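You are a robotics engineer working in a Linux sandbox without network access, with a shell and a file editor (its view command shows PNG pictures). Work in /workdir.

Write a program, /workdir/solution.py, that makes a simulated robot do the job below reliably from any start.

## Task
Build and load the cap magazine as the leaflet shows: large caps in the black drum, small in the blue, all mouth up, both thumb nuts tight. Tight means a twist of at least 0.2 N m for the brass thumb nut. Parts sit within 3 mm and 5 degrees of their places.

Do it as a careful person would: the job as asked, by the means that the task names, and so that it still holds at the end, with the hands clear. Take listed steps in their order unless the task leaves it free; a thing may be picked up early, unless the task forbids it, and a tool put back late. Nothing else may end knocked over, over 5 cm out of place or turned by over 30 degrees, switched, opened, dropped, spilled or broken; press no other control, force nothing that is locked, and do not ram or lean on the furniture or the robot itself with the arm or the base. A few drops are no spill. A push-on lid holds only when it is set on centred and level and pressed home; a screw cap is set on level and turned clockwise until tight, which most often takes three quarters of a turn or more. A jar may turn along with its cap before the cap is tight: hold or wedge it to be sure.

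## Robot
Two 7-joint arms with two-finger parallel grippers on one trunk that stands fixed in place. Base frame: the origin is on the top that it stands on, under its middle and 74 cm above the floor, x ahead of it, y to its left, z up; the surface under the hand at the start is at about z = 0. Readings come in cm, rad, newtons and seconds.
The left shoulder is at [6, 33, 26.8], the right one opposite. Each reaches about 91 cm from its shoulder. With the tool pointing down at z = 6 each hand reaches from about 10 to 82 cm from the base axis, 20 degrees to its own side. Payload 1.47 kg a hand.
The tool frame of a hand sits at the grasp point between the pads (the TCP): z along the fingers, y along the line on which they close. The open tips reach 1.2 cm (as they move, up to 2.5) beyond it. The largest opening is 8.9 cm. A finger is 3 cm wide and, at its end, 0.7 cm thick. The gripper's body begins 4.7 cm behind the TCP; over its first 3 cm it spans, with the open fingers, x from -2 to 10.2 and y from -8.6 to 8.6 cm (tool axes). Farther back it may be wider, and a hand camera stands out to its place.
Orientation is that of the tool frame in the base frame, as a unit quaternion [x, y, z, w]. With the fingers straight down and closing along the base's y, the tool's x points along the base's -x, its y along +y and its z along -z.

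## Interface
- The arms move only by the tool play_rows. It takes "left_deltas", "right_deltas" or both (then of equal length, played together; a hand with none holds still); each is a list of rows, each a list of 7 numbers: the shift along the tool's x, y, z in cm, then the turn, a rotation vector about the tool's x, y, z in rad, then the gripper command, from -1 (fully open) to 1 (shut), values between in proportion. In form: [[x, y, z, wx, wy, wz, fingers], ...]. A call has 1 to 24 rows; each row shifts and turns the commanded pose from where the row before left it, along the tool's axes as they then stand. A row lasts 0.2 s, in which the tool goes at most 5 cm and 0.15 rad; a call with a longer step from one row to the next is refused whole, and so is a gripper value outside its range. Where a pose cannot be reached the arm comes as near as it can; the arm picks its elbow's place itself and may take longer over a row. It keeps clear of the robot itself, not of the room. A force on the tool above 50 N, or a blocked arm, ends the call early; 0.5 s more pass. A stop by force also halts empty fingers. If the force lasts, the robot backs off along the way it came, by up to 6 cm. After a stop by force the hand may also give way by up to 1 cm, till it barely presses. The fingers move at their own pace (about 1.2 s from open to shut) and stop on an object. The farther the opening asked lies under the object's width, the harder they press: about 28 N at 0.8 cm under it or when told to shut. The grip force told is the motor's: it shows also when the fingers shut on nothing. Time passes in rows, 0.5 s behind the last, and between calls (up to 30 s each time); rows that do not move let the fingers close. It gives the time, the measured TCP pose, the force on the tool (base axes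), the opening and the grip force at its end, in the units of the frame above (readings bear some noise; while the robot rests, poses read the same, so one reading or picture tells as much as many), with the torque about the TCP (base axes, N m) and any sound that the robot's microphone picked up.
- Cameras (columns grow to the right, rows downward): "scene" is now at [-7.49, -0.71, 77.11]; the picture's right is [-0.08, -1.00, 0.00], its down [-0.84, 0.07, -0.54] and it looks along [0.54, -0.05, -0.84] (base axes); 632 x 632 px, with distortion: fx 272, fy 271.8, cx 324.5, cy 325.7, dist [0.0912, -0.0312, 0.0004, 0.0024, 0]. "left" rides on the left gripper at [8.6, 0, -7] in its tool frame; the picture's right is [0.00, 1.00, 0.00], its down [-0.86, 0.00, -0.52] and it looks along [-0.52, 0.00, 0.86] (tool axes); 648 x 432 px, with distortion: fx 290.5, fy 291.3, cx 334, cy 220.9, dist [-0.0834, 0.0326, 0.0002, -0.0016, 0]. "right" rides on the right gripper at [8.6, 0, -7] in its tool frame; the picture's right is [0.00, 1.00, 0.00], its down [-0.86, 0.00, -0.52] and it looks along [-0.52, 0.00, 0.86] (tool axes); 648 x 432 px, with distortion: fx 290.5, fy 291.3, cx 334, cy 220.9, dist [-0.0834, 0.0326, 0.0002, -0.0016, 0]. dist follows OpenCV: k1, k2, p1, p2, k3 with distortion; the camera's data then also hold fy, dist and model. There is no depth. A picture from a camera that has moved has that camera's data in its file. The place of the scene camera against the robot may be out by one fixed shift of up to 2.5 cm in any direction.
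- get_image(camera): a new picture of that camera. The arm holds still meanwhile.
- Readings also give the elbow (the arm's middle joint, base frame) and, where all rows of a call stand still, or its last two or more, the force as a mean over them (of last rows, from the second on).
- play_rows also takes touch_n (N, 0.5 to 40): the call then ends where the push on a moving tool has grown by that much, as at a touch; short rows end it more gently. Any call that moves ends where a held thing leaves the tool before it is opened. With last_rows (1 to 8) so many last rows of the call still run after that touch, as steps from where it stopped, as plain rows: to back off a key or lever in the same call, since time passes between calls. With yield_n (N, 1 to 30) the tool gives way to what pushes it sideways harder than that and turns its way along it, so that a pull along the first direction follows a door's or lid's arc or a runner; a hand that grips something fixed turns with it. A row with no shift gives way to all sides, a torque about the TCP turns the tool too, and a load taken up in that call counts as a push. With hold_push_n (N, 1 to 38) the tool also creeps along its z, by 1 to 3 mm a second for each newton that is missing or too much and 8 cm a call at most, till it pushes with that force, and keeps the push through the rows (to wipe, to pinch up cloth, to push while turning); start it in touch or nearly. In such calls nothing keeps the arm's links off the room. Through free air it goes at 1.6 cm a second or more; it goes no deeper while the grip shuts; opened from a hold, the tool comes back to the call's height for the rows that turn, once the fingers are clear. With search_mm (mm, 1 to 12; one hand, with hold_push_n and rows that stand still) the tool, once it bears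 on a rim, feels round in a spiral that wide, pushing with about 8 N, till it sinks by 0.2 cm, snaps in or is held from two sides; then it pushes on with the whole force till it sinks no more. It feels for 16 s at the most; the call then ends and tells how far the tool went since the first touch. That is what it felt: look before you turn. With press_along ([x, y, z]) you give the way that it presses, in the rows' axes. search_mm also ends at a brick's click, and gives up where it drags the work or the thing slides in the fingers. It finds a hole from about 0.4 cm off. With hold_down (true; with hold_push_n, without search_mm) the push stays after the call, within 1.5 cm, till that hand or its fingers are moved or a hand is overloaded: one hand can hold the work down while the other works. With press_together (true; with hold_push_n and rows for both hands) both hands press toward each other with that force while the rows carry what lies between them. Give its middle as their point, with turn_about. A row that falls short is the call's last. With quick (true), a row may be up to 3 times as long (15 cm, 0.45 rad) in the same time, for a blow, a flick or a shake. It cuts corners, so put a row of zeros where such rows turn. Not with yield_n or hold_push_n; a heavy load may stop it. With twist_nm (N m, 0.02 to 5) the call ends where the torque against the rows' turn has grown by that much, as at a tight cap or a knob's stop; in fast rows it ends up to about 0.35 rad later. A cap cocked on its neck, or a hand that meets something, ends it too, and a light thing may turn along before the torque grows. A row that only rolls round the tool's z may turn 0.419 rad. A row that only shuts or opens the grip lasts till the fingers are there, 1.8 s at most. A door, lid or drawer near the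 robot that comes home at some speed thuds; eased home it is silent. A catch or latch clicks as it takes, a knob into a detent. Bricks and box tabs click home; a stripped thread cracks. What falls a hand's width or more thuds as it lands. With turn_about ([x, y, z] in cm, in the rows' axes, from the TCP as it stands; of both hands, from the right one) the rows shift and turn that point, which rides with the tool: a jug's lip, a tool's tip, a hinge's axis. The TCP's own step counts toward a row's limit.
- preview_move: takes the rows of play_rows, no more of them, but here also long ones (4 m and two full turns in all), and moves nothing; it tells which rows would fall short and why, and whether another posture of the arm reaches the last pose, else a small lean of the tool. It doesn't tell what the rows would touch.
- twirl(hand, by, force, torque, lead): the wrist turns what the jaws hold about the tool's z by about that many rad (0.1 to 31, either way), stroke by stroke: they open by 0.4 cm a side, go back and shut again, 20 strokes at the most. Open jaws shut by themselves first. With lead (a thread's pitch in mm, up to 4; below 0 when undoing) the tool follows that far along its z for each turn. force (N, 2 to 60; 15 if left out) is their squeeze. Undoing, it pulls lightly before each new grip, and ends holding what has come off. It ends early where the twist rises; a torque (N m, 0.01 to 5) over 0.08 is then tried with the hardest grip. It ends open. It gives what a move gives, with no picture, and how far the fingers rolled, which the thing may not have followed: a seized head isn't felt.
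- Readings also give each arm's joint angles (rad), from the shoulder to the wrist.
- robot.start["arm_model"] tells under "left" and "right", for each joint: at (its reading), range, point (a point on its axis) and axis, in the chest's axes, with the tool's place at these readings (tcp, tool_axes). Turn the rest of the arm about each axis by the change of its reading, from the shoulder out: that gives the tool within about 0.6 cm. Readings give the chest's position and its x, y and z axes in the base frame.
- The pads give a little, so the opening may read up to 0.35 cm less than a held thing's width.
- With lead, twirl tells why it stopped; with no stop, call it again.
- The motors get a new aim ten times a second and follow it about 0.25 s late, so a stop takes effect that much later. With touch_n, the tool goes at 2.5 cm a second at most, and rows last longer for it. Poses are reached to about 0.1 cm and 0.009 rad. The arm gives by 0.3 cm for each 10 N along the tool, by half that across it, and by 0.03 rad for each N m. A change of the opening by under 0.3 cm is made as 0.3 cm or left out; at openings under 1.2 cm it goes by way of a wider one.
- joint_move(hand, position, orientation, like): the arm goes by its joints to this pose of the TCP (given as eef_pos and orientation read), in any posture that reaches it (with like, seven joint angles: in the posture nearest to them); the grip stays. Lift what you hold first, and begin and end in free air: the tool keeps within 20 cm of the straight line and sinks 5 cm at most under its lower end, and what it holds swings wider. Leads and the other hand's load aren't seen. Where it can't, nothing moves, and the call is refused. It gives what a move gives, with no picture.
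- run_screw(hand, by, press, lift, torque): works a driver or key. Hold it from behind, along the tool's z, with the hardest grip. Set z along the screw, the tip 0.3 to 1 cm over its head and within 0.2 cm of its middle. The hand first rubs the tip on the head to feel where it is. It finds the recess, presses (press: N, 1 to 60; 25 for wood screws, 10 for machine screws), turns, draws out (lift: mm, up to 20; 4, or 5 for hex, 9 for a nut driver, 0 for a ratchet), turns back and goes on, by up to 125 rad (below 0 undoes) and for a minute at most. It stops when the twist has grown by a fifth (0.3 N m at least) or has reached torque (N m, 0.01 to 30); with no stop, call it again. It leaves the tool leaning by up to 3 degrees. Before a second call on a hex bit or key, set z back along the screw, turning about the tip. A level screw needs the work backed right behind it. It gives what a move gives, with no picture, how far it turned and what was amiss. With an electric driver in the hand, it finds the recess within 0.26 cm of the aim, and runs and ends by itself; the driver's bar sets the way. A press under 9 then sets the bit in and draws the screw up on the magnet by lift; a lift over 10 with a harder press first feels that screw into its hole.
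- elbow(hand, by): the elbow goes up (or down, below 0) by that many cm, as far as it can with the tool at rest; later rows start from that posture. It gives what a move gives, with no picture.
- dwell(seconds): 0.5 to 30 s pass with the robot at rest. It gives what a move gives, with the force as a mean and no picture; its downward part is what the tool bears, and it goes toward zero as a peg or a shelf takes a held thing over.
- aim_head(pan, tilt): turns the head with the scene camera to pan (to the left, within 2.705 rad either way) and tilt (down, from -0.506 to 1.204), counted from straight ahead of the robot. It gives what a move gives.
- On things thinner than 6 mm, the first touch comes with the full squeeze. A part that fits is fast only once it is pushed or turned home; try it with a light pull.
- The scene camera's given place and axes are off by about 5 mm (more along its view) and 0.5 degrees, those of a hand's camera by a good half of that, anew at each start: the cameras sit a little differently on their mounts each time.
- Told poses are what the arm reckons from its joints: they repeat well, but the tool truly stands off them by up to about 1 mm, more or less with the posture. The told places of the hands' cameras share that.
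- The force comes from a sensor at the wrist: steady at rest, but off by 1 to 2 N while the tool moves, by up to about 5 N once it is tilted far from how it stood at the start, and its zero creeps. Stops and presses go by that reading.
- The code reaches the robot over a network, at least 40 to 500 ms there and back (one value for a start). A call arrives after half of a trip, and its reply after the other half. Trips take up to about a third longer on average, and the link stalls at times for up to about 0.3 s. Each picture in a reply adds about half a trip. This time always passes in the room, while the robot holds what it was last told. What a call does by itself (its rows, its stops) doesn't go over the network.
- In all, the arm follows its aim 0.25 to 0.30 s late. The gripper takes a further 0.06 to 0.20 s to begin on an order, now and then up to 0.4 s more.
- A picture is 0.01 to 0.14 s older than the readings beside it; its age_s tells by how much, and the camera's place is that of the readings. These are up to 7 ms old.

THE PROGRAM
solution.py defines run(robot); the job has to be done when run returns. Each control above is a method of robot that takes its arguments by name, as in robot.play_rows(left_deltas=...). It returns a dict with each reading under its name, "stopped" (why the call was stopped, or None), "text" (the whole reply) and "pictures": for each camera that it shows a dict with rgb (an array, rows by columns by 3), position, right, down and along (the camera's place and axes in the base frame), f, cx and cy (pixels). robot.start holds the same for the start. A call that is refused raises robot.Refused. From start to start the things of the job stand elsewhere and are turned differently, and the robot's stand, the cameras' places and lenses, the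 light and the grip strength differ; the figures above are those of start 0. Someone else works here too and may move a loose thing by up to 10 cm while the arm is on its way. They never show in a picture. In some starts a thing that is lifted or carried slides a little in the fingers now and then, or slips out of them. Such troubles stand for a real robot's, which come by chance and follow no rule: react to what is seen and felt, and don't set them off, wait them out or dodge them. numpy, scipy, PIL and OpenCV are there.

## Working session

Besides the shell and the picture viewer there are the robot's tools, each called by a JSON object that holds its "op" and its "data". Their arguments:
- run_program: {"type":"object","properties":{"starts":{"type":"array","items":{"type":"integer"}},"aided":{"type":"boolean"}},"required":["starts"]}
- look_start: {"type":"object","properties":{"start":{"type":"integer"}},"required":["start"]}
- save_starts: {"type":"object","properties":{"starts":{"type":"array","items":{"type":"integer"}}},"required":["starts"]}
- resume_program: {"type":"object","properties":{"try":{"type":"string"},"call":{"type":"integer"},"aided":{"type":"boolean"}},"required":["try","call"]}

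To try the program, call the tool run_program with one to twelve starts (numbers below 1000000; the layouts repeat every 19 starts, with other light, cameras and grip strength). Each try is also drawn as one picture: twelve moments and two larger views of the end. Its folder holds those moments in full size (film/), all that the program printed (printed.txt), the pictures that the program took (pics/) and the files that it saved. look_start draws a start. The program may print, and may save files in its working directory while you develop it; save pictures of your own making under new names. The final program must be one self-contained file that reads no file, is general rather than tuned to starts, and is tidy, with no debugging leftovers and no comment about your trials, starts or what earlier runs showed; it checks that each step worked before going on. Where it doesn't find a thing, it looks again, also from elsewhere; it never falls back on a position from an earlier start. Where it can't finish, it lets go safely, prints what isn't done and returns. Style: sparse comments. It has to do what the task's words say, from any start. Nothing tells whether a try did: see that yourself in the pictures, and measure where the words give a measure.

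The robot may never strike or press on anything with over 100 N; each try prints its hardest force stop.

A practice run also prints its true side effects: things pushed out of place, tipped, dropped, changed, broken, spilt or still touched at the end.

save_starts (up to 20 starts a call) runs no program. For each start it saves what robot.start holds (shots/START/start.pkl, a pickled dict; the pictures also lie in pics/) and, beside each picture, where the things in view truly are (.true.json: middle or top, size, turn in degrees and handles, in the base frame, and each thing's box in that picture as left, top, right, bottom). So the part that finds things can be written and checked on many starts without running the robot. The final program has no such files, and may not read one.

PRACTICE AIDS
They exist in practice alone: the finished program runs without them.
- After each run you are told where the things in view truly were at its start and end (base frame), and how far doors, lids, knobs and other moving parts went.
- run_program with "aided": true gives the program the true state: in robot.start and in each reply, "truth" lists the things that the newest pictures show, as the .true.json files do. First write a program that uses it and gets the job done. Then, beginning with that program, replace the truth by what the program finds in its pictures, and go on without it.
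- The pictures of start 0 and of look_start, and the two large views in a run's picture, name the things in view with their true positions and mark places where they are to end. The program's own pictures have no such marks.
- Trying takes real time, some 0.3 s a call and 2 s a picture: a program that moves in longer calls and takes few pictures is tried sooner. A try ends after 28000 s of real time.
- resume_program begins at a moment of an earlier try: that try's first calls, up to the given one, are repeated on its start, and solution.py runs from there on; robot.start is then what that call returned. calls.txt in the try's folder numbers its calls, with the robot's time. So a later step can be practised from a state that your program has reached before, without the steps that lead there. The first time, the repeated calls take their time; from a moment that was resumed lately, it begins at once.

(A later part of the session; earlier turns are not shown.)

```bash
cd /workdir && cat src/i_*.py src/j_*.py src/z_dev.py
```

```text
# Taking and setting down.

TILTS = (0.0, -0.2, 0.2, -0.4, 0.4, -0.55, 0.55, -0.7, -0.85)
SPARE = 0.9
LEAN = 0.16


def grasps(floor, width, tilt, shift=0.0):
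    """Tool poses over the origin with the lowest finger tip at a height, one for each spin."""
    offset = shift + np.sign(tilt) * max(0.0, PAD - 0.25 / max(np.tan(abs(tilt)), 0.01))
    height = floor + (PAD - abs(offset)) * np.sin(abs(tilt))
    return frame(height * UP) @ hand_down(SPINS, tilt) @ frame((-offset, 0, -tip_length(width)))


def rescues(thing):
    """Ways to take a thing that can't go straight to its seat: cost, tool poses, width, turn to give it."""
    kind, axis = thing.kind, thing.pose[:3, 2]
    if kind.period or thing.upright and thing.on_table:
        for tilt in TILTS:
            yield 5 + 4 * abs(tilt), thing.pose @ grasps(kind.floor, kind.width, tilt), kind.width, 0.0
        return
    lying = abs(axis[2]) < 0.5
    foot = frame((*thing.middle[:2], thing.bottom)) @ yawed(np.arctan2(-axis[1], -axis[0]))
    reach, middle = (kind.height / 2, kind.radius) if lying else (kind.radius, kind.height / 2)
    if thing.on_table:
        corner = (reach - 0.3, 0, max(0.0, middle - 0.7) + 2 * PAD * np.sin(LEAN))
        grasp = frame(corner) @ hand_down(0.0, LEAN) @ frame((PAD, 0, -tip_length(kind.width)))
        yield 1, foot @ yawed(SPINS[:1] if lying else SPINS) @ grasp, kind.width, np.pi / 2
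    for tilt, shift in ((0.0, 0.0), (0.0, -0.9), (0.0, 0.9), *[(tilt, 0.0) for tilt in TILTS[1:]]):
        for width, spins in ((kind.width, [0, 12]), (kind.height, [6, 18])) if lying else ((kind.width, slice(None)),):
            poses = foot @ grasps(max(0.15, middle - 0.6), width, tilt, shift)[spins]
            yield 9 + 2 * abs(tilt) + abs(shift) + (width != kind.width), poses, width, 0.0


@dataclass(eq=False)
class Plan:
    cost: float
    arm: Arm
    grasp: np.ndarray
    width: float
    end: np.ndarray = None      # the thing's pose in its seat; without one it goes to a free spot
    turn: float = 0.0           # about the line on which the fingers close, on the way to that spot


class Handler(Surveyor):

    def __init__(self, robot):
        super().__init__(robot)
        self.load = None        # what the hand holds, with its pose in the tool frame
        self.retreat = None     # where the hand came down from
        self.tried = []

    def effort(self, arm, thing, picks, width):
        """What it costs to take a thing by each of these tool poses."""
        cost = self.strain(arm, picks, width + SPARE, self.obstacles(arm, thing), LIFT)
        for tried in self.tried:
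            cost += 4 * (abs((picks - tried) * (2, 2, 2, 1)).max((1, 2)) < 0.8)
        return cost + 0.2 * self.travel(arm, raised(picks, LIFT))

    def plan_move(self, thing, goal, tilts, hover):
        """The easiest way to take a thing that stands on the table and put it at a goal, or None."""
        kind, best = thing.kind, None
        steps = np.arange(len(SPINS))
        fitting = (steps[:, None] - steps) % max(1, round(kind.period / SPINS[1])) == 0
        for tilt, arm in itertools.product(tilts, self.arms):
            if best and best.cost < 4 * abs(tilt):
                break
            holds = grasps(kind.floor, kind.width, tilt)
            picks, puts = thing.pose @ holds, goal @ holds
            take = self.effort(arm, thing, picks, kind.width) + 1.5 * (kind is COVER) * np.sin(SPINS) ** 2
            if np.isfinite(take).any():
                put = self.strain(arm, puts, kind.width + SPARE, self.obstacles(arm, thing), hover)
                roll = posture(arm.side, picks)[0][:, 6, None] - posture(arm.side, puts)[0][:, 6]
                cost = np.where(fitting, take[:, None] + put + 0.35 * abs(roll) + 4 * abs(tilt), np.inf)
                i, j = np.unravel_index(cost.argmin(), cost.shape)
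                if cost[i, j] < (best.cost if best else np.inf):
                    best = Plan(cost[i, j], arm, picks[i], kind.width, goal @ yawed(SPINS[j] - SPINS[i]))
        return best

    def plan_rescue(self, thing):
        best = None
        for (bias, picks, width, turn), arm in itertools.product(rescues(thing), self.arms):
            if best is None or bias < best.cost:
                cost = bias + self.effort(arm, thing, picks, width)
                if cost.min() < (best.cost if best else np.inf):
                    best = Plan(cost.min(), arm, picks[cost.argmin()], width, turn=turn)
        return best

    def examine(self, arm, thing):
        """Looks at a thing from close by and gives it anew, measured finely."""
        view = arm.look()
        thing.quality = 0.0
        self.table.absorb(view)
        found = min(self.table.like(thing.kind), key=lambda t: apart(t.pose, thing.pose), default=None)
        if found is not None and apart(found.pose, thing.pose) < 3:
            guesses = (found, thing) if self.table.same_place(found, thing) else (found,)
            pose, score = max((refine(view, guess) for guess in guesses), key=lambda fit: fit[1])
            if score > found.kind.clear:
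                found.pose, found.quality = pose, score
            if score > found.kind.clear or found.quality > 0 and not (found.upright and found.on_table):
                return found
            self.table.forget(found)
        self.table.forget(thing)
        raise Trouble(f"the {thing.kind.name} is not where it was")

    def approach(self, thing, plan, planner):
        """Brings a hand over a thing, ready to take it."""
        for _ in range(4):
            arm = plan.arm
            self.use(arm)
            arm.open(plan.width + SPARE)
            self.go(arm, raised(plan.grasp, LIFT))
            thing = self.examine(arm, thing)
            plan = planner(thing)
            if plan is None:
                break
            if plan.arm is arm and self.travel(arm, raised(plan.grasp, LIFT)) < (0.5 if plan.end is not None else 0.2):
                return thing, plan
        raise Trouble(f"there is no way to take the {thing.kind.name}")

    def take(self, thing, plan, planner):
        try:
            thing, plan = self.approach(thing, plan, planner)
        finally:
            self.tried.append(plan.grasp)
        arm, kind = plan.arm, thing.kind
        arm.open(plan.width + SPARE)
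        tips = carried(plan.grasp, box((-PAD, PAD), (0,), (tip_length(plan.width),)))[:, 2].min()
        self.go(arm, raised(plan.grasp, carried(thing.pose, kind.body)[:, 2].max() + 0.8 - tips))
        self.retreat = raised(plan.grasp, LIFT + 0.8 * (not thing.on_table))
        if arm.lower(plan.grasp, 0.5, touch_n=5) > (0.3 if plan.end is not None else 0.5):
            raise Trouble(f"the fingers met something at the {kind.name}")
        arm.grip(min(kind.width, plan.width) - SPARE)
        if not arm.holds or plan.end is not None and abs(arm.width + 0.04 - kind.width) > 0.2:
            raise Trouble(f"the fingers did not close on a {kind.name}")
        self.table.loose.remove(thing)
        self.load = Thing(kind, np.linalg.inv(arm.pose) @ thing.pose)
        self.load.pose[1, 3] -= self.load.middle[1]
        self.back_off(arm)
        self.check_load(arm)
        return plan

    def back_off(self, arm):
        retreat, self.retreat = self.retreat, None
        unhindered(arm.slide(raised(arm.pose, retreat[2, 3] - arm.pose[2, 3]), 1.5))

    def check_load(self, arm):
        if not arm.holds:
            raise Trouble(f"the {self.load.kind.name} has left the fingers")

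    def carry(self, arm, goal):
        load = self.load
        self.go(arm, goal @ np.linalg.inv(load.pose), carried(load.pose, load.kind.shell))
        self.check_load(arm)
        self.retreat = arm.pose

    def release(self, arm):
        if arm.holds:
            arm.grip(arm.width + SPARE)
        self.load, self.retreat = None, raised(arm.pose, LIFT + 0.5)
        self.back_off(arm)

    def free_place(self, arm, turn):
        """A pose on the table for the load after a turn, or None."""
        load, table = self.load, self.table
        turned = Thing(load.kind, arm.pose @ pitched(turn) @ load.pose)
        rest = frame(-turned.middle * (1, 1, 0) - turned.bottom * UP) @ turned.pose
        spots = table.spots[table.bare & (apart(frame(table.spots), table.bench) < 36)]
        spots = spots[beside(spots, table.obstacles()) > load.kind.solids[0][2] + 2]
        ends = (frame(spots)[:, None] @ yawed(SPINS) @ (np.eye(4) if rest[2, 2] > 0.8 else rest)).reshape(-1, 4, 4)
        tools = ends @ np.linalg.inv(load.pose)
        cost = 0.3 * self.travel(arm, tools) + 0.05 * apart(ends, table.bench)
        cost[posture(arm.side, tools)[1] < 0] = np.inf
        for tried in self.tried:
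            cost += 2 * (apart(ends, tried) < 3)
        best = np.argsort(cost)[:400]
        room = beside(carried(ends[best], load.kind.shell[::3]), table.obstacles()).min(-1, initial=99)
        cost = cost[best] + self.strain(arm, tools[best], arm.width + SPARE, self.obstacles(arm), LIFT)
        cost += np.where(room > 1, 6 / np.maximum(room, 1), np.inf)
        return ends[best[cost.argmin()]] if np.isfinite(cost).any() else None

    def set_down(self, arm, turn=0.0):
        """Puts the load on a free spot of the table."""
        end = self.free_place(arm, turn)
        end = self.free_place(arm, 0.0) if end is None else end
        if end is None:
            raise Trouble(f"there is no room for the {self.load.kind.name}")
        self.carry(arm, raised(end, LIFT))
        goal = end @ np.linalg.inv(self.load.pose)
        if not arm.slide(raised(goal, 1.6), 1.0, touch_n=4):
            arm.lower(raised(goal, -0.3), 0.25, touch_n=3)
        self.table.loose.append(Thing(self.load.kind, end, 0.0))
        self.release(arm)
        self.table.absorb(arm.look())

    def tidy(self):
        """After a mishap: gets the hand clear, and puts down what it still holds."""
        arm = self.active
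        if self.load and not arm.holds:
            self.load = None
            self.table.doubt(place_of(arm.pose), 14)
        if arm.holds and not self.load:
            arm.grip(arm.width + SPARE)
        if self.retreat is not None:
            self.back_off(arm)
        if self.load:
            self.set_down(arm)


# The job.

TWIST, THREAD_MM = 0.3, 1.25


class Assembler(Handler):

    @staticmethod
    def hover(seat):
        """The height of a part's foot over the table before it is lowered into its seat."""
        return max(seat.mouth, POST_TOP) + 0.8

    @staticmethod
    def depth(seat, floor):
        """How far down a part's foot is brought, with the finger tips floor over that."""
        return max(seat.pose[2, 3], seat.mouth + 0.1 - floor) if seat.kind in CAPS else seat.pose[2, 3] - 0.1

    def plan(self, thing, seat):
        depth = self.depth(seat, seat.kind.floor - 0.1)
        plan = None
        if thing.upright and thing.on_table:
            plan = self.plan_move(thing, raised(seat.pose, depth - seat.pose[2, 3]),
                                  TILTS[:1] if seat.kind is NUT else TILTS, self.hover(seat) - depth)
        return plan or self.plan_rescue(thing)

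    def choose(self, seat):
        """A part for a seat and the plan for it: strays on the magazine first, then what is near and easy."""
        options = []
        for thing in sorted(self.table.like(seat.kind), key=lambda t: (t.on_table, apart(t.pose, self.active.pose))):
            plan = self.plan(thing, seat)
            if plan and plan.cost < (2.5 if thing.on_table else 22):
                return thing, plan
            options += [(thing, plan)] * (plan is not None)
        if not options:
            raise Trouble(f"there is no way to take a {seat.kind.name}")
        return min(options, key=lambda option: option[1].cost)

    def push_home(self, arm, seat, end):
        """Lowers the load into its seat, feeling for the way in if it meets a rim."""
        load, kind = self.load, seat.kind
        load.pose = np.linalg.inv(arm.pose) @ fit_held(arm.look(), kind, arm.pose @ load.pose)
        floor = carried(np.linalg.inv(load.pose), box((-PAD, PAD), (0,), (tip_length(kind.width),)))[:, 2].min()
        level = raised(end, -end[2, 3]) @ np.linalg.inv(load.pose)
        inside = seat.pose[2, 3] + 0.3 if kind.period else seat.mouth - 0.17
        arm.lower(raised(level, seat.mouth + 0.35), 1.0, touch_n=5)
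        arm.lower(raised(level, self.depth(seat, floor)), 0.25, touch_n=5)
        for _ in range(1 + (kind in DRUMS)):
            self.check_load(arm)
            if (arm.pose @ load.pose)[2, 3] > inside:
                arm.feel(4, 8)
        self.check_load(arm)
        if (arm.pose @ load.pose)[2, 3] > inside:
            raise Trouble(f"the {kind.name} does not go into its place")

    def twirl(self, arm, way):
        """Turns a nut on (1) or off (-1) until something stops it; gives the reason."""
        for _ in range(5):
            stopped = arm.call("twirl", hand=arm.side, by=31 * way, force=15, torque=TWIST if way > 0 else 1.0,
                               lead=THREAD_MM * way)
            arm.opening = arm.width if arm.width > NUT.width + 0.3 else NUT.width - SPARE
            if stopped or (arm.pose @ self.load.pose)[2, 3] < NUT_FOOT - 0.35:
                return stopped or ""
        return ""

    def tighten(self, arm):
        if "twist" not in self.twirl(arm, 1) or (arm.pose @ self.load.pose)[2, 3] > NUT_FOOT + 0.45:
            self.twirl(arm, -1)
            raise Trouble("the thumb nut does not run down its stud")

    def confirm(self, seats, view=None):
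        """Looks, if need be from several sides, whether the parts are in their seats; empties those that fail."""
        middle = np.mean([place_of(seat.pose) for seat in seats], axis=0)
        for roll in (None, -1.6, 1.6):
            if view is None:
                arm, pose = self.lookout([self.active], middle, 20, roll)
                self.go(arm, pose)
                view = arm.look()
            view.grade()
            seats, view = [seat for seat in seats if not sits(view, seat)], None
            if not seats:
                return True
        for seat in seats:
            seat.filled = False
            self.table.loose.append(Thing(seat.kind, raised(seat.pose, 0.3), 0.0))
        return False

    def advance(self, seat):
        """Takes a part for a seat and mounts it, or lays it ready for that."""
        plan = self.take(*self.choose(seat), lambda thing: self.plan(thing, seat))
        arm = plan.arm
        if plan.end is None:
            self.set_down(arm, plan.turn)
            return
        self.carry(arm, raised(plan.end, self.hover(seat) - plan.end[2, 3]))
        self.push_home(arm, seat, plan.end)
        if seat.kind is NUT:
            self.tighten(arm)
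        seat.filled = True
        self.release(arm)
        self.confirm([seat], arm.look())

    def fill(self, seat):
        self.tried = []
        for _ in range(12):
            try:
                self.tidy()
                if seat.filled or not self.seek(seat.kind):
                    break
                if not seat.filled:
                    self.advance(seat)
            except Trouble as trouble:
                self.troubles.append(str(trouble))
        return seat.filled

    def build(self, seats):
        """Fills seats in their order and makes sure of them."""
        for _ in range(3):
            if not all(self.fill(seat) for seat in seats):
                return False
            if self.confirm([seat for seat in seats if not seat.kind.period]):
                return True
        return False

    def work(self):
        self.survey()
        seats = self.table.seats
        under_cover = [seat.kind for seat in seats].index(COVER)
        return self.build(seats[:under_cover]) and self.build(seats[under_cover:])

    def withdraw(self):
        if self.active is not None:
            for step in (self.tidy, self.tidy, self.park):
                try:
                    step()
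                except Trouble as trouble:
                    self.troubles.append(str(trouble))

    def report(self):
        seats = self.table.seats if self.table else []
        empty = [seat.kind.name for seat in seats if not seat.filled]
        if seats and not empty:
            print("The magazine is built and loaded, and both thumb nuts are tight.")
        else:
            print(f"Not mounted: {', '.join(empty) or 'all parts'}. Last trouble: {', '.join(self.troubles[-1:])}.")


def run(robot):
    job = Assembler(robot)
    try:
        job.work()
    except Trouble as trouble:
        job.troubles.append(str(trouble))
    finally:
        job.withdraw()
        job.report()

# ---------------- development harness (not part of the final program) ----------------
import pickle, time, traceback, os
LOG = open('log.txt', 'w')
def log(*a):
    print(*a, file=LOG, flush=True)
np.set_printoptions(precision=2, suppress=True, linewidth=200)
def ps(T):
    return f"{place_of(T)} yaw {np.degrees(yaw_of(T)):.1f} tilt {np.degrees(np.arccos(np.clip(abs(T[2,2]),0,1))):.1f}"
class Proxy:
    def __init__(s, r):
        s.r = r; s.start = r.start; s.Refused = r.Refused; s.n = 0; s.truth = None; s.t = 0; s.last = None; s.t0 = time.time()
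    def __getattr__(s, name):
        def f(**kw):
            s.n += 1
            try:
                out = getattr(s.r, name)(**kw)
            except s.Refused as e:
                log(f'[{s.n}] {name} REFUSED {e}'); raise
            h = kw.get('hand') or ('left' if 'left_deltas' in kw else 'right' if 'right_deltas' in kw else None)
            opts = {k: v for k, v in kw.items() if 'deltas' not in k and k not in ('press_along', 'hand', 'position', 'orientation', 'like')}
            s.t = out.get('time_s', s.t)
            if name == 'get_image':
                s.truth = out.get('truth'); s.last = out['pictures']
                log(f'[{s.n}] picture {kw["camera"]}')
            elif name == 'preview_move':
                log(f'[{s.n}] preview', out['text'][:200].replace('\n', ' '))
            elif h:
                T = frame(out[h + '_eef_pos'], Rotation.from_quat(out[h + '_orientation']).as_rotvec())
                extra = {k: v for k, v in out.items() if not k.startswith(('left_', 'right_', 'chest', 'head', 'time_s', 'text', 'pictures', 'truth', 'stopped')) and 'joints allow' not in k}
                log(f"[{s.n}] t={s.t} {name} {h[0]} n={len(kw.get(h + '_deltas', []))} {opts or ''} {ps(T)} w={out[h + '_width']} gf={out[h + '_gripper_force']} F={out[h + '_ft_force']} q={np.array(out[h + '_joint angles']).round(1).tolist()} {('STOP ' + out['stopped']) if out['stopped'] else ''} {extra or ''}")
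            return out
        return f
NAMES = {'large weld cap': LARGE_CAP, 'small weld cap': SMALL_CAP, 'brass thumb nut': NUT, 'black drum': BLACK_DRUM, 'blue drum': BLUE_DRUM, 'clear cover': COVER, 'large cap holder': HOLDER, 'small cap holder': HOLDER}
JOB = None
def true_of(kind, pose):
    R = JOB.robot
    c = carried(pose, [(0, 0, kind.height / 2)])[0]
    L = [t for t in (R.truth or []) if NAMES.get(t['name']) is kind or (kind in CAPS and NAMES.get(t['name']) in CAPS)]
    if not L: return 'no truth'
    t = min(L, key=lambda t: np.linalg.norm(np.array(t['centre']) - c))
    dy = np.degrees(wrap(np.radians(t['yaw'] - 90) - yaw_of(pose), kind.period)) if kind.period else 0
    return f"TRUE {t['name']} d={np.array(t['centre']) - c} dyaw {dy:.1f} tilt {t['tilt']}"
def traced(owner, name, after=None, before=None):
    f = owner[name] if isinstance(owner, dict) else getattr(owner, name)
    def g(*a, **k):
        if before: before(*a, **k)
        try:
            r = f(*a, **k)
        except Trouble as e:
            if not getattr(e, 'told', 0): log(f'  TROUBLE in {name}: {e}'); e.told = 1
            raise
        if after: after(r, *a, **k)
        return r
    if isinstance(owner, dict): owner[name] = g
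    else: setattr(owner, name, g)
STATES = {}
def keep(r, arm):
    tb = JOB.table
    STATES[JOB.robot.n] = dict(side=arm.side, mount=arm.mount, offset=arm.offset, pose=arm.pose, width=arm.width, opening=arm.opening, truth=JOB.robot.truth, bench=tb.bench, leaflet=tb.leaflet,
        bare=np.packbits(tb.bare), spots=tb.spots[[0, -1]], seats=[(t.kind.name, t.pose, t.mouth, t.filled) for t in tb.seats],
        loose=[(t.kind.name, t.pose, t.quality) for t in tb.loose], mounted=[(t.kind.name, t.pose) for t in tb.mounted], load=JOB.load and (JOB.load.kind.name, JOB.load.pose))
    if KEEP: pickle.dump(STATES, open('states.pkl', 'wb'))
KEEP = True
traced(Arm, 'look', keep)
traced(globals(), 'calibrate', lambda r, sights, b: log('  calibrate', len(sights), ps(r[0]), {h: (place_of(o), place_of(m), np.degrees(turn_of(m))) for h, (o, m) in r[1].items()}, 'rms', round(r[2], 2)))
def show_table(r=None, *a):
    tb = JOB.table
    log('  leaflet', ps(tb.leaflet))
    for t in tb.loose: log('   ', t.kind.name, ps(t.pose), round(t.quality, 2))
traced(Table, 'absorb', lambda r, tb, v: log('  absorb:', [sum(t.kind is k for t in tb.loose) for k in LOOSE], 'odd', [(t.kind.name, t.middle.round(1).tolist(), round(float(t.pose[2, 2]), 1), round(t.quality, 2)) for t in tb.loose if not (t.upright and t.on_table)], 'unseen', tb.unseen.sum()))
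traced(Surveyor, 'survey', show_table)
def attach(job):
    global JOB
    JOB = job
    return job
traced(Handler, 'examine', lambda r, j, arm, th: log('  examine', r.kind.name, ps(r.pose), round(r.quality, 2), 'moved', round(float(apart(r.pose, th.pose)), 2), true_of(r.kind, r.pose)))
traced(Assembler, 'plan', lambda r, j, th, seat: log('  plan', th.kind.name, th.middle, r and (r.arm.side, round(r.cost, 2), ps(r.grasp), 'RESCUE %.2f w %.2f' % (r.turn, r.width) if r.end is None else '')))
traced(globals(), 'fit_held', lambda r, v, k, pose: log('  held', k.name, 'fit shift', place_of(r) - place_of(pose), round(np.degrees(wrap(yaw_of(r) - yaw_of(pose))), 1), true_of(k, pose)))
traced(Assembler, 'confirm', lambda r, j, seats, view=None: log('  confirm', r, [true_of(s.kind, s.pose) for s in seats[:1]], [t['tilt'] for t in j.robot.truth or [] if len(seats) > 1]))
traced(Handler, 'free_place', lambda r, j, arm, turn: log('  free place', turn, r is not None and ps(r)))
traced(Assembler, 'fill', before=lambda j, seat: seat.filled or log('=== fill', seat.kind.name, ps(seat.pose)))
for _n in ('go', 'take', 'tidy', 'advance', 'seek', 'lookout'): traced(Assembler, _n)
def restore(job, blob):
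    import base64, zlib
    d = pickle.loads(zlib.decompress(base64.b64decode(blob)))
    kinds = {k.name: k for k in LOOSE}
    tb = job.table = Table(d['bench'], d['bench'] @ d['leaflet'])
    tb.bare[:] = (tb.spots[:, 0] > 15) & (tb.spots[:, 0] < 75) & (abs(tb.spots[:, 1]) < 35); tb.unseen[:] = False
    tb.loose = [Thing(kinds[k], p, q) for k, p, q in d['loose']]
    tb.seats = [Seat(kinds[k], p, mouth=m, filled=f) for k, p, m, f in d['seats']]
    for arm in job.arms:
        arm.offset, arm.mount = d['fix'][arm.side]; arm.opening = arm.width
        if arm.side == d['side']: job.active = arm; arm.opening = d.get('opening', arm.width)
    job.load = d['load'] and Thing(kinds[d['load'][0]], d['load'][1])
def harness(robot, body, blob=None):
    P = Proxy(robot)
    if blob:
        import base64, zlib
        P.start = dict(robot.start, arm_model=pickle.loads(zlib.decompress(base64.b64decode(blob)))['arm_model'])
    job = attach(Assembler(P))
    try:
        if blob: restore(job, blob)
        body(job)
    except Exception:
        log(traceback.format_exc()); print(traceback.format_exc()[-600:])
    job.withdraw()
    job.report()
    print('t', P.t, 'troubles', [t[:60] for t in job.troubles][:12])
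def run(robot):
    harness(robot, lambda job: job.work())
```

```bash
cd /workdir && cat src/c_*.py src/d_*.py
```

```text
# Seeing.

def slides(reach, turn=0.0):
    """Ways in which a fit may shift and turn a thing that rests on a level surface."""
    return np.diag([reach, reach, 0, 0, 0, float(turn)])[[0, 1, 5] if turn else [0, 1]]


class View:
    """A picture, freed of its distortion, with the pose of its camera."""

    def __init__(self, picture):
        self.focus = np.array([picture["f"], picture["fy"]], float)
        self.centre = np.array([picture["cx"], picture["cy"]], float)
        lens = np.diag([*self.focus, 1.0])
        lens[:2, 2] = self.centre
        self.size = picture["rgb"].shape[:2]
        maps = cv2.initUndistortRectifyMap(lens, np.array(picture["dist"], float), None, lens,
                                           self.size[::-1], cv2.CV_32FC1)
        rgb = cv2.remap(picture["rgb"], *maps, cv2.INTER_CUBIC, borderMode=cv2.BORDER_REPLICATE)
        self.colour = np.log(cv2.GaussianBlur(rgb.astype(np.float32), (0, 0), 0.6) + 8)
        axes = np.array([picture["right"], picture["down"], picture["along"]], float).T
        self.eye = self.told = frame(picture["position"], Rotation.from_matrix(axes).as_rotvec())
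        self.open = np.zeros(self.size, np.float32)
        self.open[2:-2, 2:-2] = 1
        self.tints = self.redness = self.light = self.warmth = None

    def correct(self, offset, mount):
        self.eye = offset @ self.told @ mount

    def project(self, points):
        local = (points - place_of(self.eye)) @ self.eye[:3, :3]
        return local[..., :2] / np.maximum(local[..., 2:], 0.5) * self.focus + self.centre

    def ground(self, pixels, height=0.0):
        """Where the rays through these pixels meet a level plane."""
        flat = (np.asarray(pixels, float) - self.centre) / self.focus
        rays = np.concatenate([flat, np.ones_like(flat[..., :1])], -1) @ self.eye[:3, :3].T
        return place_of(self.eye) + rays * (height - self.eye[2, 3]) / np.minimum(rays[..., 2:], -1e-3)

    def scale(self, point):
        """Pixels to the centimetre at a point."""
        return self.focus[0] / max(1.0, dot(point - place_of(self.eye), self.eye[:3, 2]))

    def sample(self, image, pixels):
        pixels = np.clip(pixels, -9, 9999).astype(np.float32)
        flat = pixels.reshape(-1, pixels.shape[-2], 2)
        return cv2.remap(image, flat, None, cv2.INTER_LINEAR).reshape(pixels.shape[:-1] + image.shape[2:])

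    def shadow(self, cloud, grow=0):
        """The pixels that a convex cloud of points covers."""
        mask = np.zeros(self.size, np.uint8)
        cloud = cloud[(cloud - place_of(self.eye)) @ self.eye[:3, 2] > 0.5]
        if len(cloud) > 2:
            hull = cv2.convexHull(self.project(cloud).round().astype(np.int32))
            cv2.fillConvexPoly(mask, hull, 1)
            if grow:
                cv2.polylines(mask, [hull], True, 1, 2 * grow)
        return mask > 0

    def hide(self, clouds, grow=2):
        for cloud in clouds:
            self.open[self.shadow(cloud, grow)] = 0

    def grade(self):
        """Rates each pixel for each tint, with the table's colour as the reference."""
        warmth = self.colour[..., 0] - self.colour[..., 2]
        grid = np.mgrid[0:self.size[0]:4, 0:self.size[1]:4]
        spots = self.ground(np.stack(grid[::-1], -1))
        near = (spots[..., 0] > -5) & (spots[..., 0] < 85) & (abs(spots[..., 1]) < 50) & (self.open[::4, ::4] > 0)
        plain = (warmth[::4, ::4] < 0.05) & (self.colour[::4, ::4, 0] > np.log(65))
        chosen = near & plain if (near & plain).sum() > 200 else np.ones_like(near)
        bluer = chosen & (warmth[::4, ::4] <= np.percentile(warmth[::4, ::4][chosen], 70))
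        red, green, blue = np.moveaxis(self.colour - np.median(self.colour[::4, ::4][bluer], axis=0), -1, 0)
        warm = red - blue
        glare = cv2.dilate((warm > 0.45).astype(np.uint8), np.ones((7, 7))) * np.maximum(red - 0.1, 0)
        metal = ramp(warm + glare, 0.11, 0.56)
        yellow = ramp(green - blue - 0.6 * warm, -0.03, 0.03)
        self.redness, self.light, self.warmth = red - green, red, warm
        self.tints = {
            "metal": metal,
            "copper": metal * (1 - yellow),
            "brass": metal * yellow,
            "hollow": ramp(self.redness, 0.7, 1.1),
            "blue": ramp(-warm, 0.2, 0.5),
            "dark": ramp(2 * warm - blue, 0.55, 0.95) * (1 - ramp(warm, 0.3, 0.45)),
            "white": ramp(red + warm, 0.2, 0.5) * (1 - ramp(warm, 0.35, 0.5)),
            "table": (1 - ramp(abs(warm), 0.08, 0.2)) * (1 - ramp(abs(green), 0.5, 0.8)),
        }

    def discount(self, orange):
        """Keeps as metal only what is not dark and, in the pixels where the base shows, paler than the base."""
        around = cv2.morphologyEx(cv2.medianBlur(self.redness, 5), cv2.MORPH_CLOSE, np.ones((41, 41)))
        keep = np.where(orange, ramp(np.minimum(around, 0.95) - self.redness, 0.08, 0.28), 1).astype(np.float32)
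        keep *= ramp(self.light, -0.9, -0.55)
        for tint in ("metal", *METALS):
            self.tints[tint] = self.tints[tint] * keep
        self.tints["hollow"] = self.tints["hollow"] * ~orange

    def contour(self, pose, outlines):
        """Points along the outlines as this view sees them, and their outward normals in the picture."""
        points, normals = [], []
        for cloud in outlines:
            pixels = self.project(carried(pose, cloud))
            ring = cv2.convexHull(pixels.astype(np.float32), returnPoints=False)[:, 0]
            ring = np.append(ring, ring[0])
            sides = np.diff(pixels[ring], axis=0)
            run = np.r_[0, np.cumsum(np.linalg.norm(sides, axis=1) + 1e-9)]
            at = np.linspace(0, run[-1], int(np.clip(4 * np.sqrt(run[-1]), 20, 120)), endpoint=False)
            points.append(np.stack([np.interp(at, run, axis) for axis in cloud[ring].T], -1))
            normals.append(unit(sides[np.searchsorted(run, at, "right") - 1])[:, ::-1] * (1, -1))
        return np.vstack(points), np.vstack(normals)

    def rate(self, poses, points, normals, image, gap):
        """How well poses put a contour on edges (0 to 1), and how much of it is in sight."""
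        pixels = self.project(carried(poses, points))
        inner, outer = pixels - gap * normals, pixels + gap * normals
        seen = self.sample(self.open, inner) * self.sample(self.open, outer)
        step = self.sample(image, inner) - self.sample(image, outer)
        if image.ndim == 3:
            step = np.linalg.norm(step, axis=-1)
            step = step / (step + 0.15)
        return (step * seen).sum(-1) / (seen.sum(-1) + 0.03 * len(points)), seen.mean(-1)

    def fit(self, pose, outlines, ways, image=None, gap=1.0):
        """Moves a shape along the ways given (base axes, about its middle) till it lies on the edges."""
        image = self.colour if image is None else image
        grid = np.array(list(itertools.product((0, -0.5, 0.5, -1, 1), repeat=len(ways))))
        middle = outlines[0].mean(0)
        size = np.linalg.norm(outlines[0] - middle, axis=1).max()
        while True:
            pivot = carried(pose, [middle])[0]
            stride = 0.5 * self.scale(pivot) * (np.linalg.norm(ways[:, :3], axis=1)
                                                + size * np.linalg.norm(ways[:, 3:], axis=1)).max()
            steps = grid @ ways
            poses = frame(pivot + steps[:, :3], steps[:, 3:]) @ frame(-pivot) @ pose
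            scores, seen = self.rate(poses, *self.contour(pose, outlines), image, max(gap, 0.7 * stride))
            best = scores.argmax()
            pose, ways = poses[best], ways * 0.5
            if stride < 0.3:
                return pose, float(scores[best]), float(seen[best])

    def blobs(self, mask):
        """The outlines of a mask's patches, largest first."""
        found, _ = cv2.findContours((mask * self.open > 0.5).astype(np.uint8), cv2.RETR_EXTERNAL,
                                    cv2.CHAIN_APPROX_NONE)
        return sorted((c[:, 0] for c in found if len(c) > 8), key=cv2.contourArea, reverse=True)

    def footprint(self, blob, height):
        """Pose (long side along y) and side lengths of the rectangle around a patch."""
        corners = cv2.boxPoints(cv2.minAreaRect(self.ground(blob, height)[:, :2].astype(np.float32)))
        short, long = sorted((corners[1] - corners[0], corners[2] - corners[1]), key=np.linalg.norm)
        pose = frame((*corners.mean(0), 0), np.arctan2(-long[0], long[1]) * UP)
        return pose, np.linalg.norm(short), np.linalg.norm(long)


def find_base(view):
    """The orange plate, or None. Which way round it lies is left open."""
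    orange = ramp(view.colour[..., 0] - view.colour[..., 2], 0.3, 0.9)
    for blob in view.blobs(orange)[:6]:
        pose, short, long = view.footprint(blob, BASE_TOP)
        if 10 < short < 17 and 22 < long < 31:
            pose, score, _ = view.fit(pose, [BASE.body], slides(1.0, 0.06), orange)
            if score > 0.35:
                return pose
    return None


def find_leaflet(view, base):
    """The base turned so that its x points to the leaflet, and the middle of the leaflet's front foot."""
    face = [LEAFLET[LEAFLET[:, 0] < LEAFLET_LEAN / 2 + 0.1]]
    fits = []
    for bench in (base, base @ yawed(np.pi)):
        for ahead, aside in itertools.product((22, 28), (-8, 0, 8)):
            start = bench @ frame((ahead, aside, 0))
            pose, score, _ = view.fit(start, face, slides(4, 0.1), 1 - view.tints["table"], gap=1.5)
            fits.append((score, bench, pose))
    score, bench, pose = max(fits, key=lambda fit: fit[0])
    return (bench, pose) if score > 0.3 else None


def find_screws(view, bench, reach=0.3):
    """Index and measured place of each of the base's screws that shows clearly."""
    found = []
    for index, screw in enumerate(SCREWS):
        pose, score, seen = view.fit(bench @ frame(screw), [SCREW], slides(reach), -view.colour[..., 0], gap=1.3)
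        if score > 0.3 and seen > 0.9 and unit(place_of(view.eye) - place_of(pose))[2] > 0.55:
            found.append((index, place_of(pose)))
    return found


def calibrate(sights, bench):
    """Adjusts the base's pose, and each hand's offset and camera mount, to sights (hand, view, screw, pixel)."""
    hands = sorted({sight[0] for sight in sights})

    def unpack(x):
        fixes = {hand: (frame((*m[6:], 0)), frame(m[:3], m[3:6])) for hand, m in zip(hands, x[3:].reshape(-1, 8))}
        return bench @ frame((x[0], x[1], 0), x[2] * UP), fixes

    def errors(x):
        pose, fixes = unpack(x)
        out = [(x[3:].reshape(-1, 8) / (0.8, 0.8, 0.8, 0.015, 0.015, 0.015, 0.3, 0.3)).ravel()]
        for hand, view, index, pixel in sights:
            view.correct(*fixes[hand])
            out.append(view.project(carried(pose, SCREWS)[index]) - pixel)
        return np.concatenate(out)

    x = np.zeros(3 + 8 * len(hands))
    for loss in ("soft_l1", "cauchy"):
        x = least_squares(errors, x, loss=loss, f_scale=0.7, x_scale="jac").x
    return (*unpack(x), np.median(abs(errors(x))))


def fit_cover(view, knob):
    """Turns the faint pane about its knob till its outline fits."""
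    poses = knob @ yawed(np.arange(0, np.pi, 0.05))
    gap = max(1.5, 0.3 * view.scale(place_of(knob)))
    pose = max(poses, key=lambda p: view.rate(p, *view.contour(p, PANE[:1]), view.colour, gap)[0])
    return view.fit(pose, PANE, slides(0.4, 0.05))


def facing(view, pose):
    return dot(pose[:3, 2], unit(place_of(view.eye) - place_of(pose)))


def hollow_match(view, kind, pose):
    """From -1 to 1: whether a cap's deep red hollow shows where this pose has its mouth."""
    hollow, body = view.tints["hollow"], view.shadow(carried(pose, kind.body)) & (view.open > 0)
    mouth = view.shadow(carried(pose, kind.edges[1]), 1) & body & (facing(view, pose) > 0.1)

    def peak(area):
        return np.percentile(hollow[area], 88) if area.sum() > 5 else 0.0

    return (2 * peak(mouth) - 1) * ramp(facing(view, pose), 0.1, 0.5) - peak(body & ~mouth)


def fit_round(view, kinds, pixel, floor):
    """The cap or nut, upright or fallen over, that best explains a patch: score, share in sight, thing."""
    def attempt(kind, pitch, heading=0.0):
        lift = kind.radius if pitch == np.pi / 2 else kind.height / 2
        start = frame(view.ground(pixel, floor + lift)) @ yawed(heading) @ pitched(pitch)
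        ways = slides(0.4 * kind.radius, 0.35 * (pitch == np.pi / 2))
        pose, score, seen = view.fit(start @ frame((0, 0, -kind.height / 2)), [kind.body], ways,
                                     view.tints["metal"], gap=1.2)
        hollow = hollow_match(view, kind, pose) if kind in CAPS else -2.0 * (pitch > 0)
        doubt = pitch * (0.035 + 0.08 * (1 - seen)) - hollow * (0.12 if hollow > 0 else 0.04)
        return (score - doubt) * (seen > 0.35), score, seen, Thing(kind, pose)

    fits = [attempt(kind, 0.0) for kind in kinds]
    if max(fit[0] for fit in fits) < 0.76:
        fits += [attempt(kind, np.pi) for kind in kinds]
        fits += [attempt(kind, np.pi / 2, heading) for kind in kinds for heading in np.arange(6) * np.pi / 3]
    return max(fits, key=lambda fit: fit[0])[1:]


def fit_flat(view, kind, pixel, floor):
    """A drum, a holder or the cover's knob fitted to a patch: score, share in sight, thing."""
    lift = 2.0 if kind is COVER else 1.0
    start = frame(view.ground(pixel, floor + lift) - lift * UP)
    ways = slides(0.4 * kind.radius, 0.4 * (kind is HOLDER))
    fits = [view.fit(start @ yawed(yaw), [kind.body], ways, view.tints[kind.tint], gap=1.2)
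            for yaw in np.arange(4 if kind is HOLDER else 1) * np.pi / 4]
    pose, score, seen = max(fits, key=lambda fit: fit[1] * (fit[2] > 0.55))
    return score, seen, Thing(kind, pose)


def identify(view, kinds, pixel, depth, floor):
    """The thing on a floor that best explains a patch around a pixel, with depth pixels to the patch's edge."""
    spot = view.ground(pixel, floor + 1)
    size = depth / view.scale(spot)
    core = pixel + depth * box((-0.6, -0.3, 0, 0.3, 0.6), (-0.6, -0.3, 0, 0.3, 0.6), (0,))[:, :2]
    if kinds[0].tint in METALS:
        tint = max(METALS, key=lambda name: view.sample(view.tints[name], core).sum())
        kinds = [kind for kind in kinds if kind.tint == tint and 0.45 < size / kind.radius < 3]
        if not kinds or np.median(view.sample(view.warmth, core)) < 0.3 + 0.2 * (floor > 0):
            return None
        score, seen, thing = fit_round(view, kinds, pixel, floor)
    elif 0.35 < size / kinds[0].radius < 1.5:
        score, seen, thing = fit_flat(view, kinds[0], pixel, floor)
    else:
        return None
    if seen < 0.55 or score < (0.33 if floor else 0.42):
        return None
    rim = view.project(lathe((thing.kind.radius + 1.8, 0), at=thing.middle))
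    if not floor and (view.sample(view.tints["table"], rim) * view.sample(view.open, rim)).mean() < 0.25:
        return None
    if thing.kind is COVER:
        thing.pose, outline, _ = fit_cover(view, thing.pose)
        if outline < 0.33:
            return None
    thing.quality = score * seen * min(1.0, view.scale(spot) / 14)
    return thing


def find_things(view, kinds, floor_under):
    """The things of these kinds in a view; floor_under gives a pixel's floor, or None to pass it over."""
    things = []
    for tint in ("metal", "blue", "dark", "white"):
        wanted = [kind for kind in kinds if kind.tint == tint or tint == "metal" and kind.tint in METALS]
        for blob in view.blobs(view.tints[tint]) if wanted else ():
            spot = view.ground(blob.mean(0))
            if np.linalg.norm(spot - place_of(view.eye)) > 60 or cv2.contourArea(blob) < 0.4 * view.scale(spot) ** 2:
                continue
            patch = cv2.fillPoly(np.zeros(view.size, np.uint8), [blob], 1)
            for _ in range(3):
                depth = cv2.distanceTransform(np.pad(patch, 1), cv2.DIST_L2, 5)[1:-1, 1:-1]
                peak = np.array(np.unravel_index(depth.argmax(), depth.shape)[::-1], float)
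                core = np.argwhere(depth > 0.8 * depth.max())[:, ::-1]
                pixel = core[np.linalg.norm(core - peak, axis=1) <= depth.max()].mean(0) if len(core) else peak
                floor = floor_under(pixel) if depth.max() > 2 else None
                thing = None if floor is None else identify(view, wanted, pixel, depth.max(), floor)
                if thing is None:
                    break
                things.append(thing)
                patch[view.shadow(carried(thing.pose, thing.kind.body), 2)] = 0
    return things


def fit_level(view, kind, pose):
    """Fits a thing closely by sliding and turning it on what it rests on; gives its pose and score."""
    if kind in DRUMS:
        poses = pose @ yawed(np.linspace(-0.5, 0.5, 15) * kind.period)
        pose = max(poses, key=lambda p: view.rate(p, *view.contour(p, kind.edges[1:]), view.colour, 2.5)[0])
    edges = kind.edges if facing(view, pose) > 0.3 else kind.edges[:1]
    turn = 0.04 if kind.period else 0.12 * (abs(pose[2, 2]) < 0.5)
    pose, score, seen = view.fit(pose, edges, slides(0.2, turn))
    return pose, score * (seen > 0.4)


def refine(view, thing):
    return fit_level(view, thing.kind, thing.pose)


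def fit_held(view, kind, pose):
    """Where a thing sits between the pads, in which it may have slid or turned."""
    ways = np.array([(0, 0, 0.5, 0, 0, 0)] + [(0, 0, 0, 0, 0, 0.08)] * (kind.period > 0))
    found, score, _ = view.fit(pose, kind.edges, ways)
    before, _ = view.rate(pose, *view.contour(pose, kind.edges), view.colour, 1.0)
    return found if score > max(0.35, before + 0.1 * (kind in CAPS)) and found[2, 3] < pose[2, 3] + 0.2 else pose


def sits(view, seat, within=0.25):
    """Whether a view shows a part in its seat."""
    kind = seat.kind
    if kind in CAPS:
        rims = [lathe((kind.radius, kind.height)), kind.edges[1]]
        pose, score, seen = view.fit(seat.pose, rims, slides(0.2))
        ring = view.project(carried(pose, lathe((0.6 * kind.radius, kind.height))))
        score *= seen > 0.6 and view.sample(view.tints["metal"], ring).mean() > 0.5
    else:
        pose, score = fit_level(view, kind, seat.pose)
    turn = wrap(yaw_of(pose) - yaw_of(seat.pose), kind.period) if kind.period else 0.0
    return score > kind.clear and apart(pose, seat.pose) < within and abs(turn) < 0.07
```

```bash
cd /workdir && cat tmp/e_hand.py; ls runs/014_start5 runs/014_start5/pics; cat off.py; cat runs/014_start5/printed.txt | head
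```

```text
def body(job):
    R = job.robot; L, Rt = job.arms
    job.fold_arms(); job.table = job.find_bench()
    target = np.array([42., 5., 36.]); best = None
    for tilt in (-2.1, -1.9, -1.7, -1.5):
        P = frame(target) @ hand_down(SPINS, tilt) @ frame(-CAMERA - 27 * np.array([-0.52, 0, 0.86]))
        sl = posture('right', P)[1]; sl[P[:, 1, 3] > -8] = -9
        if sl.max() > .5: best = P[sl.argmax()]; break
    log('cam pose', ps(best))
    L.swing(frame((42, 5, 24)) @ hand_down(np.pi)); Rt.swing(best)
    out = []
    L.grip(2.2)
    for yaw in (np.pi, np.pi / 2, 0.8, 0.0, 4.2):
        L.swing(frame((42, 5, 24)) @ hand_down(yaw)); R.dwell(seconds=0.6)
        Rt.call('get_image', camera='right'); out.append((L.pose, L.joints))
    pickle.dump(out, open('hand.pkl', 'wb'))
    job.fold_arms()
    probes = []
    rng = np.random.default_rng(1)
    for arm, other in ((Rt, L), (L, Rt)):
        sgn = 1 if arm is Rt else -1
        other.swing(job.parking(other)[0]); arm.swing(frame((30, 0, 20)) @ hand_down(-sgn * 2.2))
        ob = job.obstacles(arm); n = 0
        while n < 70:
            P = frame((rng.uniform(-2, 26), sgn * rng.uniform(-20, 34), rng.choice([3.3, 7.5]))) @ hand_down(rng.uniform(0, 2 * np.pi), rng.choice(TILTS))
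            if posture(arm.side, P)[1] < 0: continue
            path = arm.track(arm.joints, line(arm.pose, P, 1.2))
            if path is None: continue
            g = job.gaps(arm, path, 2.2, np.vstack([MAST, COLUMNS[3:] if sgn < 0 else COLUMNS[:3], job.parking(other)[1]]))
            if g.min() < -1 or g[-1] > g.min() + .01: continue
            arm.opening = arm.width
            rows = arm.rows(line(arm.pose, P, 4.5)[-1:] if len(line(arm.pose, P, 4.5)) > 24 else line(arm.pose, P, 4.5))
            try: r = R.r.preview_move(**{arm.side + '_deltas': rows})
            except R.Refused as e: log('refused', e); n += 1; continue
            probes.append((arm.side, P, path, other.joints, r['text'], len(rows))); n += 1
        arm.swing(job.folded(arm, 0.0)); other.swing(job.folded(other, 0.0))
    pickle.dump(probes, open('probes.pkl', 'wb'))
    job.active = None
def run(robot):
    harness(robot, body)
runs/014_start5:
calls.txt
film
film.png
hand.pkl
log.txt
pics
printed.txt
probes.pkl
solution.py

runs/014_start5/pics:
000_left.json
000_left.png
000_right.json
000_right.png
000_scene.json
000_scene.png
004_scene.json
004_scene.png
011_right.json
011_right.png
015_right.json
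015_right.png
018_right.json
018_right.png
022_right.json
022_right.png
026_right.json
026_right.png
# offline helpers
import sys, glob, json, pickle, numpy as np, cv2, time
def load(*names):
    g={}
    for f in sorted(glob.glob('/workdir/src/[a-y]_*.py')):
        exec(compile(open(f).read(),f,'exec'),g)
    return g
globals().update({k:v for k,v in load().items() if not k.startswith('__')})
def pic(f):
    d=json.load(open(f[:-4]+'.json')); d['rgb']=cv2.imread(f)[:,:,::-1].copy(); return d
def truth(f): return json.load(open(f[:-4]+'.true.json'))['things']
def image(v): return np.clip(np.exp(v.colour)-8,0,255).astype(np.uint8)[:,:,::-1].copy()
def crop(v,items,half=None,size=300,gain=1.0,text=''):
    """items: list of (pose,outlines,colour)"""
    uv=v.project(np.vstack([carried(items[0][0],o) for o in items[0][1]])); c=(uv.min(0)+uv.max(0))/2
    half=half or np.ptp(uv,axis=0).max()*.65+4; s=size/2/half
    M=np.array([[s,0,size/2-s*c[0]],[0,s,size/2-s*c[1]]])
    im=image(v).astype(np.float32); im*=(.7+.3*v.open)[...,None]
    im=cv2.warpAffine(np.clip(255*(im/255)**(1/gain),0,255).astype(np.uint8),M,(size,size),flags=cv2.INTER_CUBIC)
    for T,outs,col in items:
        p,n=v.contour(T,outs)
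        for q in (v.project(carried(T,p))-c)*s+size/2:
            if abs(q).max()<5000: cv2.circle(im,tuple(int(x) for x in (q*8).round()),8,col,-1,cv2.LINE_AA,3)
    for i,t in enumerate(text.split('\n')): cv2.putText(im,t,(3,13+14*i),0,.42,(255,255,255),3); cv2.putText(im,t,(3,13+14*i),0,.42,(0,0,0),1)
    return im
def sheet(ims,cols,out='/workdir/tmp/a.png'):
    ims=list(ims); H=max(i.shape[0] for i in ims);W=max(i.shape[1] for i in ims)
    ims=[cv2.copyMakeBorder(i,0,H-i.shape[0],0,W-i.shape[1],0) for i in ims]
    while len(ims)%cols: ims.append(ims[0]*0)
    cv2.imwrite(out,np.vstack([np.hstack(ims[i:i+cols]) for i in range(0,len(ims),cols)]))
np.set_printoptions(precision=2,suppress=True,linewidth=170)
KINDS={k.name:k for k in LOOSE}
NAMES={'large weld cap':LARGE_CAP,'small weld cap':SMALL_CAP,'brass thumb nut':NUT,'black drum':BLACK_DRUM,'blue drum':BLUE_DRUM,'clear cover':COVER,'large cap holder':HOLDER,'small cap holder':HOLDER}
def views(run,only=None,last_mount=True):
    """yields (n,file,state,view)"""
    d=glob.glob(f'/workdir/runs/{run}*')[0]; S=pickle.load(open(d+'/states.pkl','rb'))
    fs=[f for f in sorted(glob.glob(d+'/pics/*.png'),key=lambda f:int(f.split('/')[-1].split('_')[0])) if 'scene' not in f and '/000_' not in f]
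    mounts={s['side']:(s.get('offset',np.eye(4)),s['mount']) for s in S.values()}
    for (n,s),f in zip(S.items(),fs):
        if only is not None and n not in only: continue
        v=View(pic(f)); v.correct(*(mounts[s['side']] if last_mount else (s.get('offset',np.eye(4)),s['mount']))); v.hide([carried(s['pose'],c) for c in finger_clouds(s['width'])])
        yield n,f,s,v
def table_of(s,blue=None):
    t=Table(s['bench'],s['bench']@s['leaflet']); t.loose=[Thing(KINDS[k],p,q) for k,p,q in s['loose']]
    for b in (1,-1):
        t.lay_out(b)
        for x in t.seats: x.filled=any(k==x.kind.name and apart(p,x.pose)<1 for k,p in s['mounted'])
        if len(t.mounted)==len(s['mounted']): break
    return t
def draw(v,things,text=''):
    im=image(v); im=(im*(.7+.3*v.open)[...,None]).astype(np.uint8)
    for t in things:
        p,_=v.contour(t.pose,[t.kind.body,*t.kind.edges[1:2]] if t.kind is not COVER else t.kind.edges)
        for q in v.project(carried(t.pose,p)):
            if abs(q).max()<5000: cv2.circle(im,tuple(int(x) for x in (q*8).round()),6,(0,255,0) if t.upright else (255,0,255),-1,cv2.LINE_AA,3)
    cv2.putText(im,text,(5,20),0,.6,(0,0,255),2); return im
Not mounted: all parts. Last trouble: .
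t 80.0 troubles []
```

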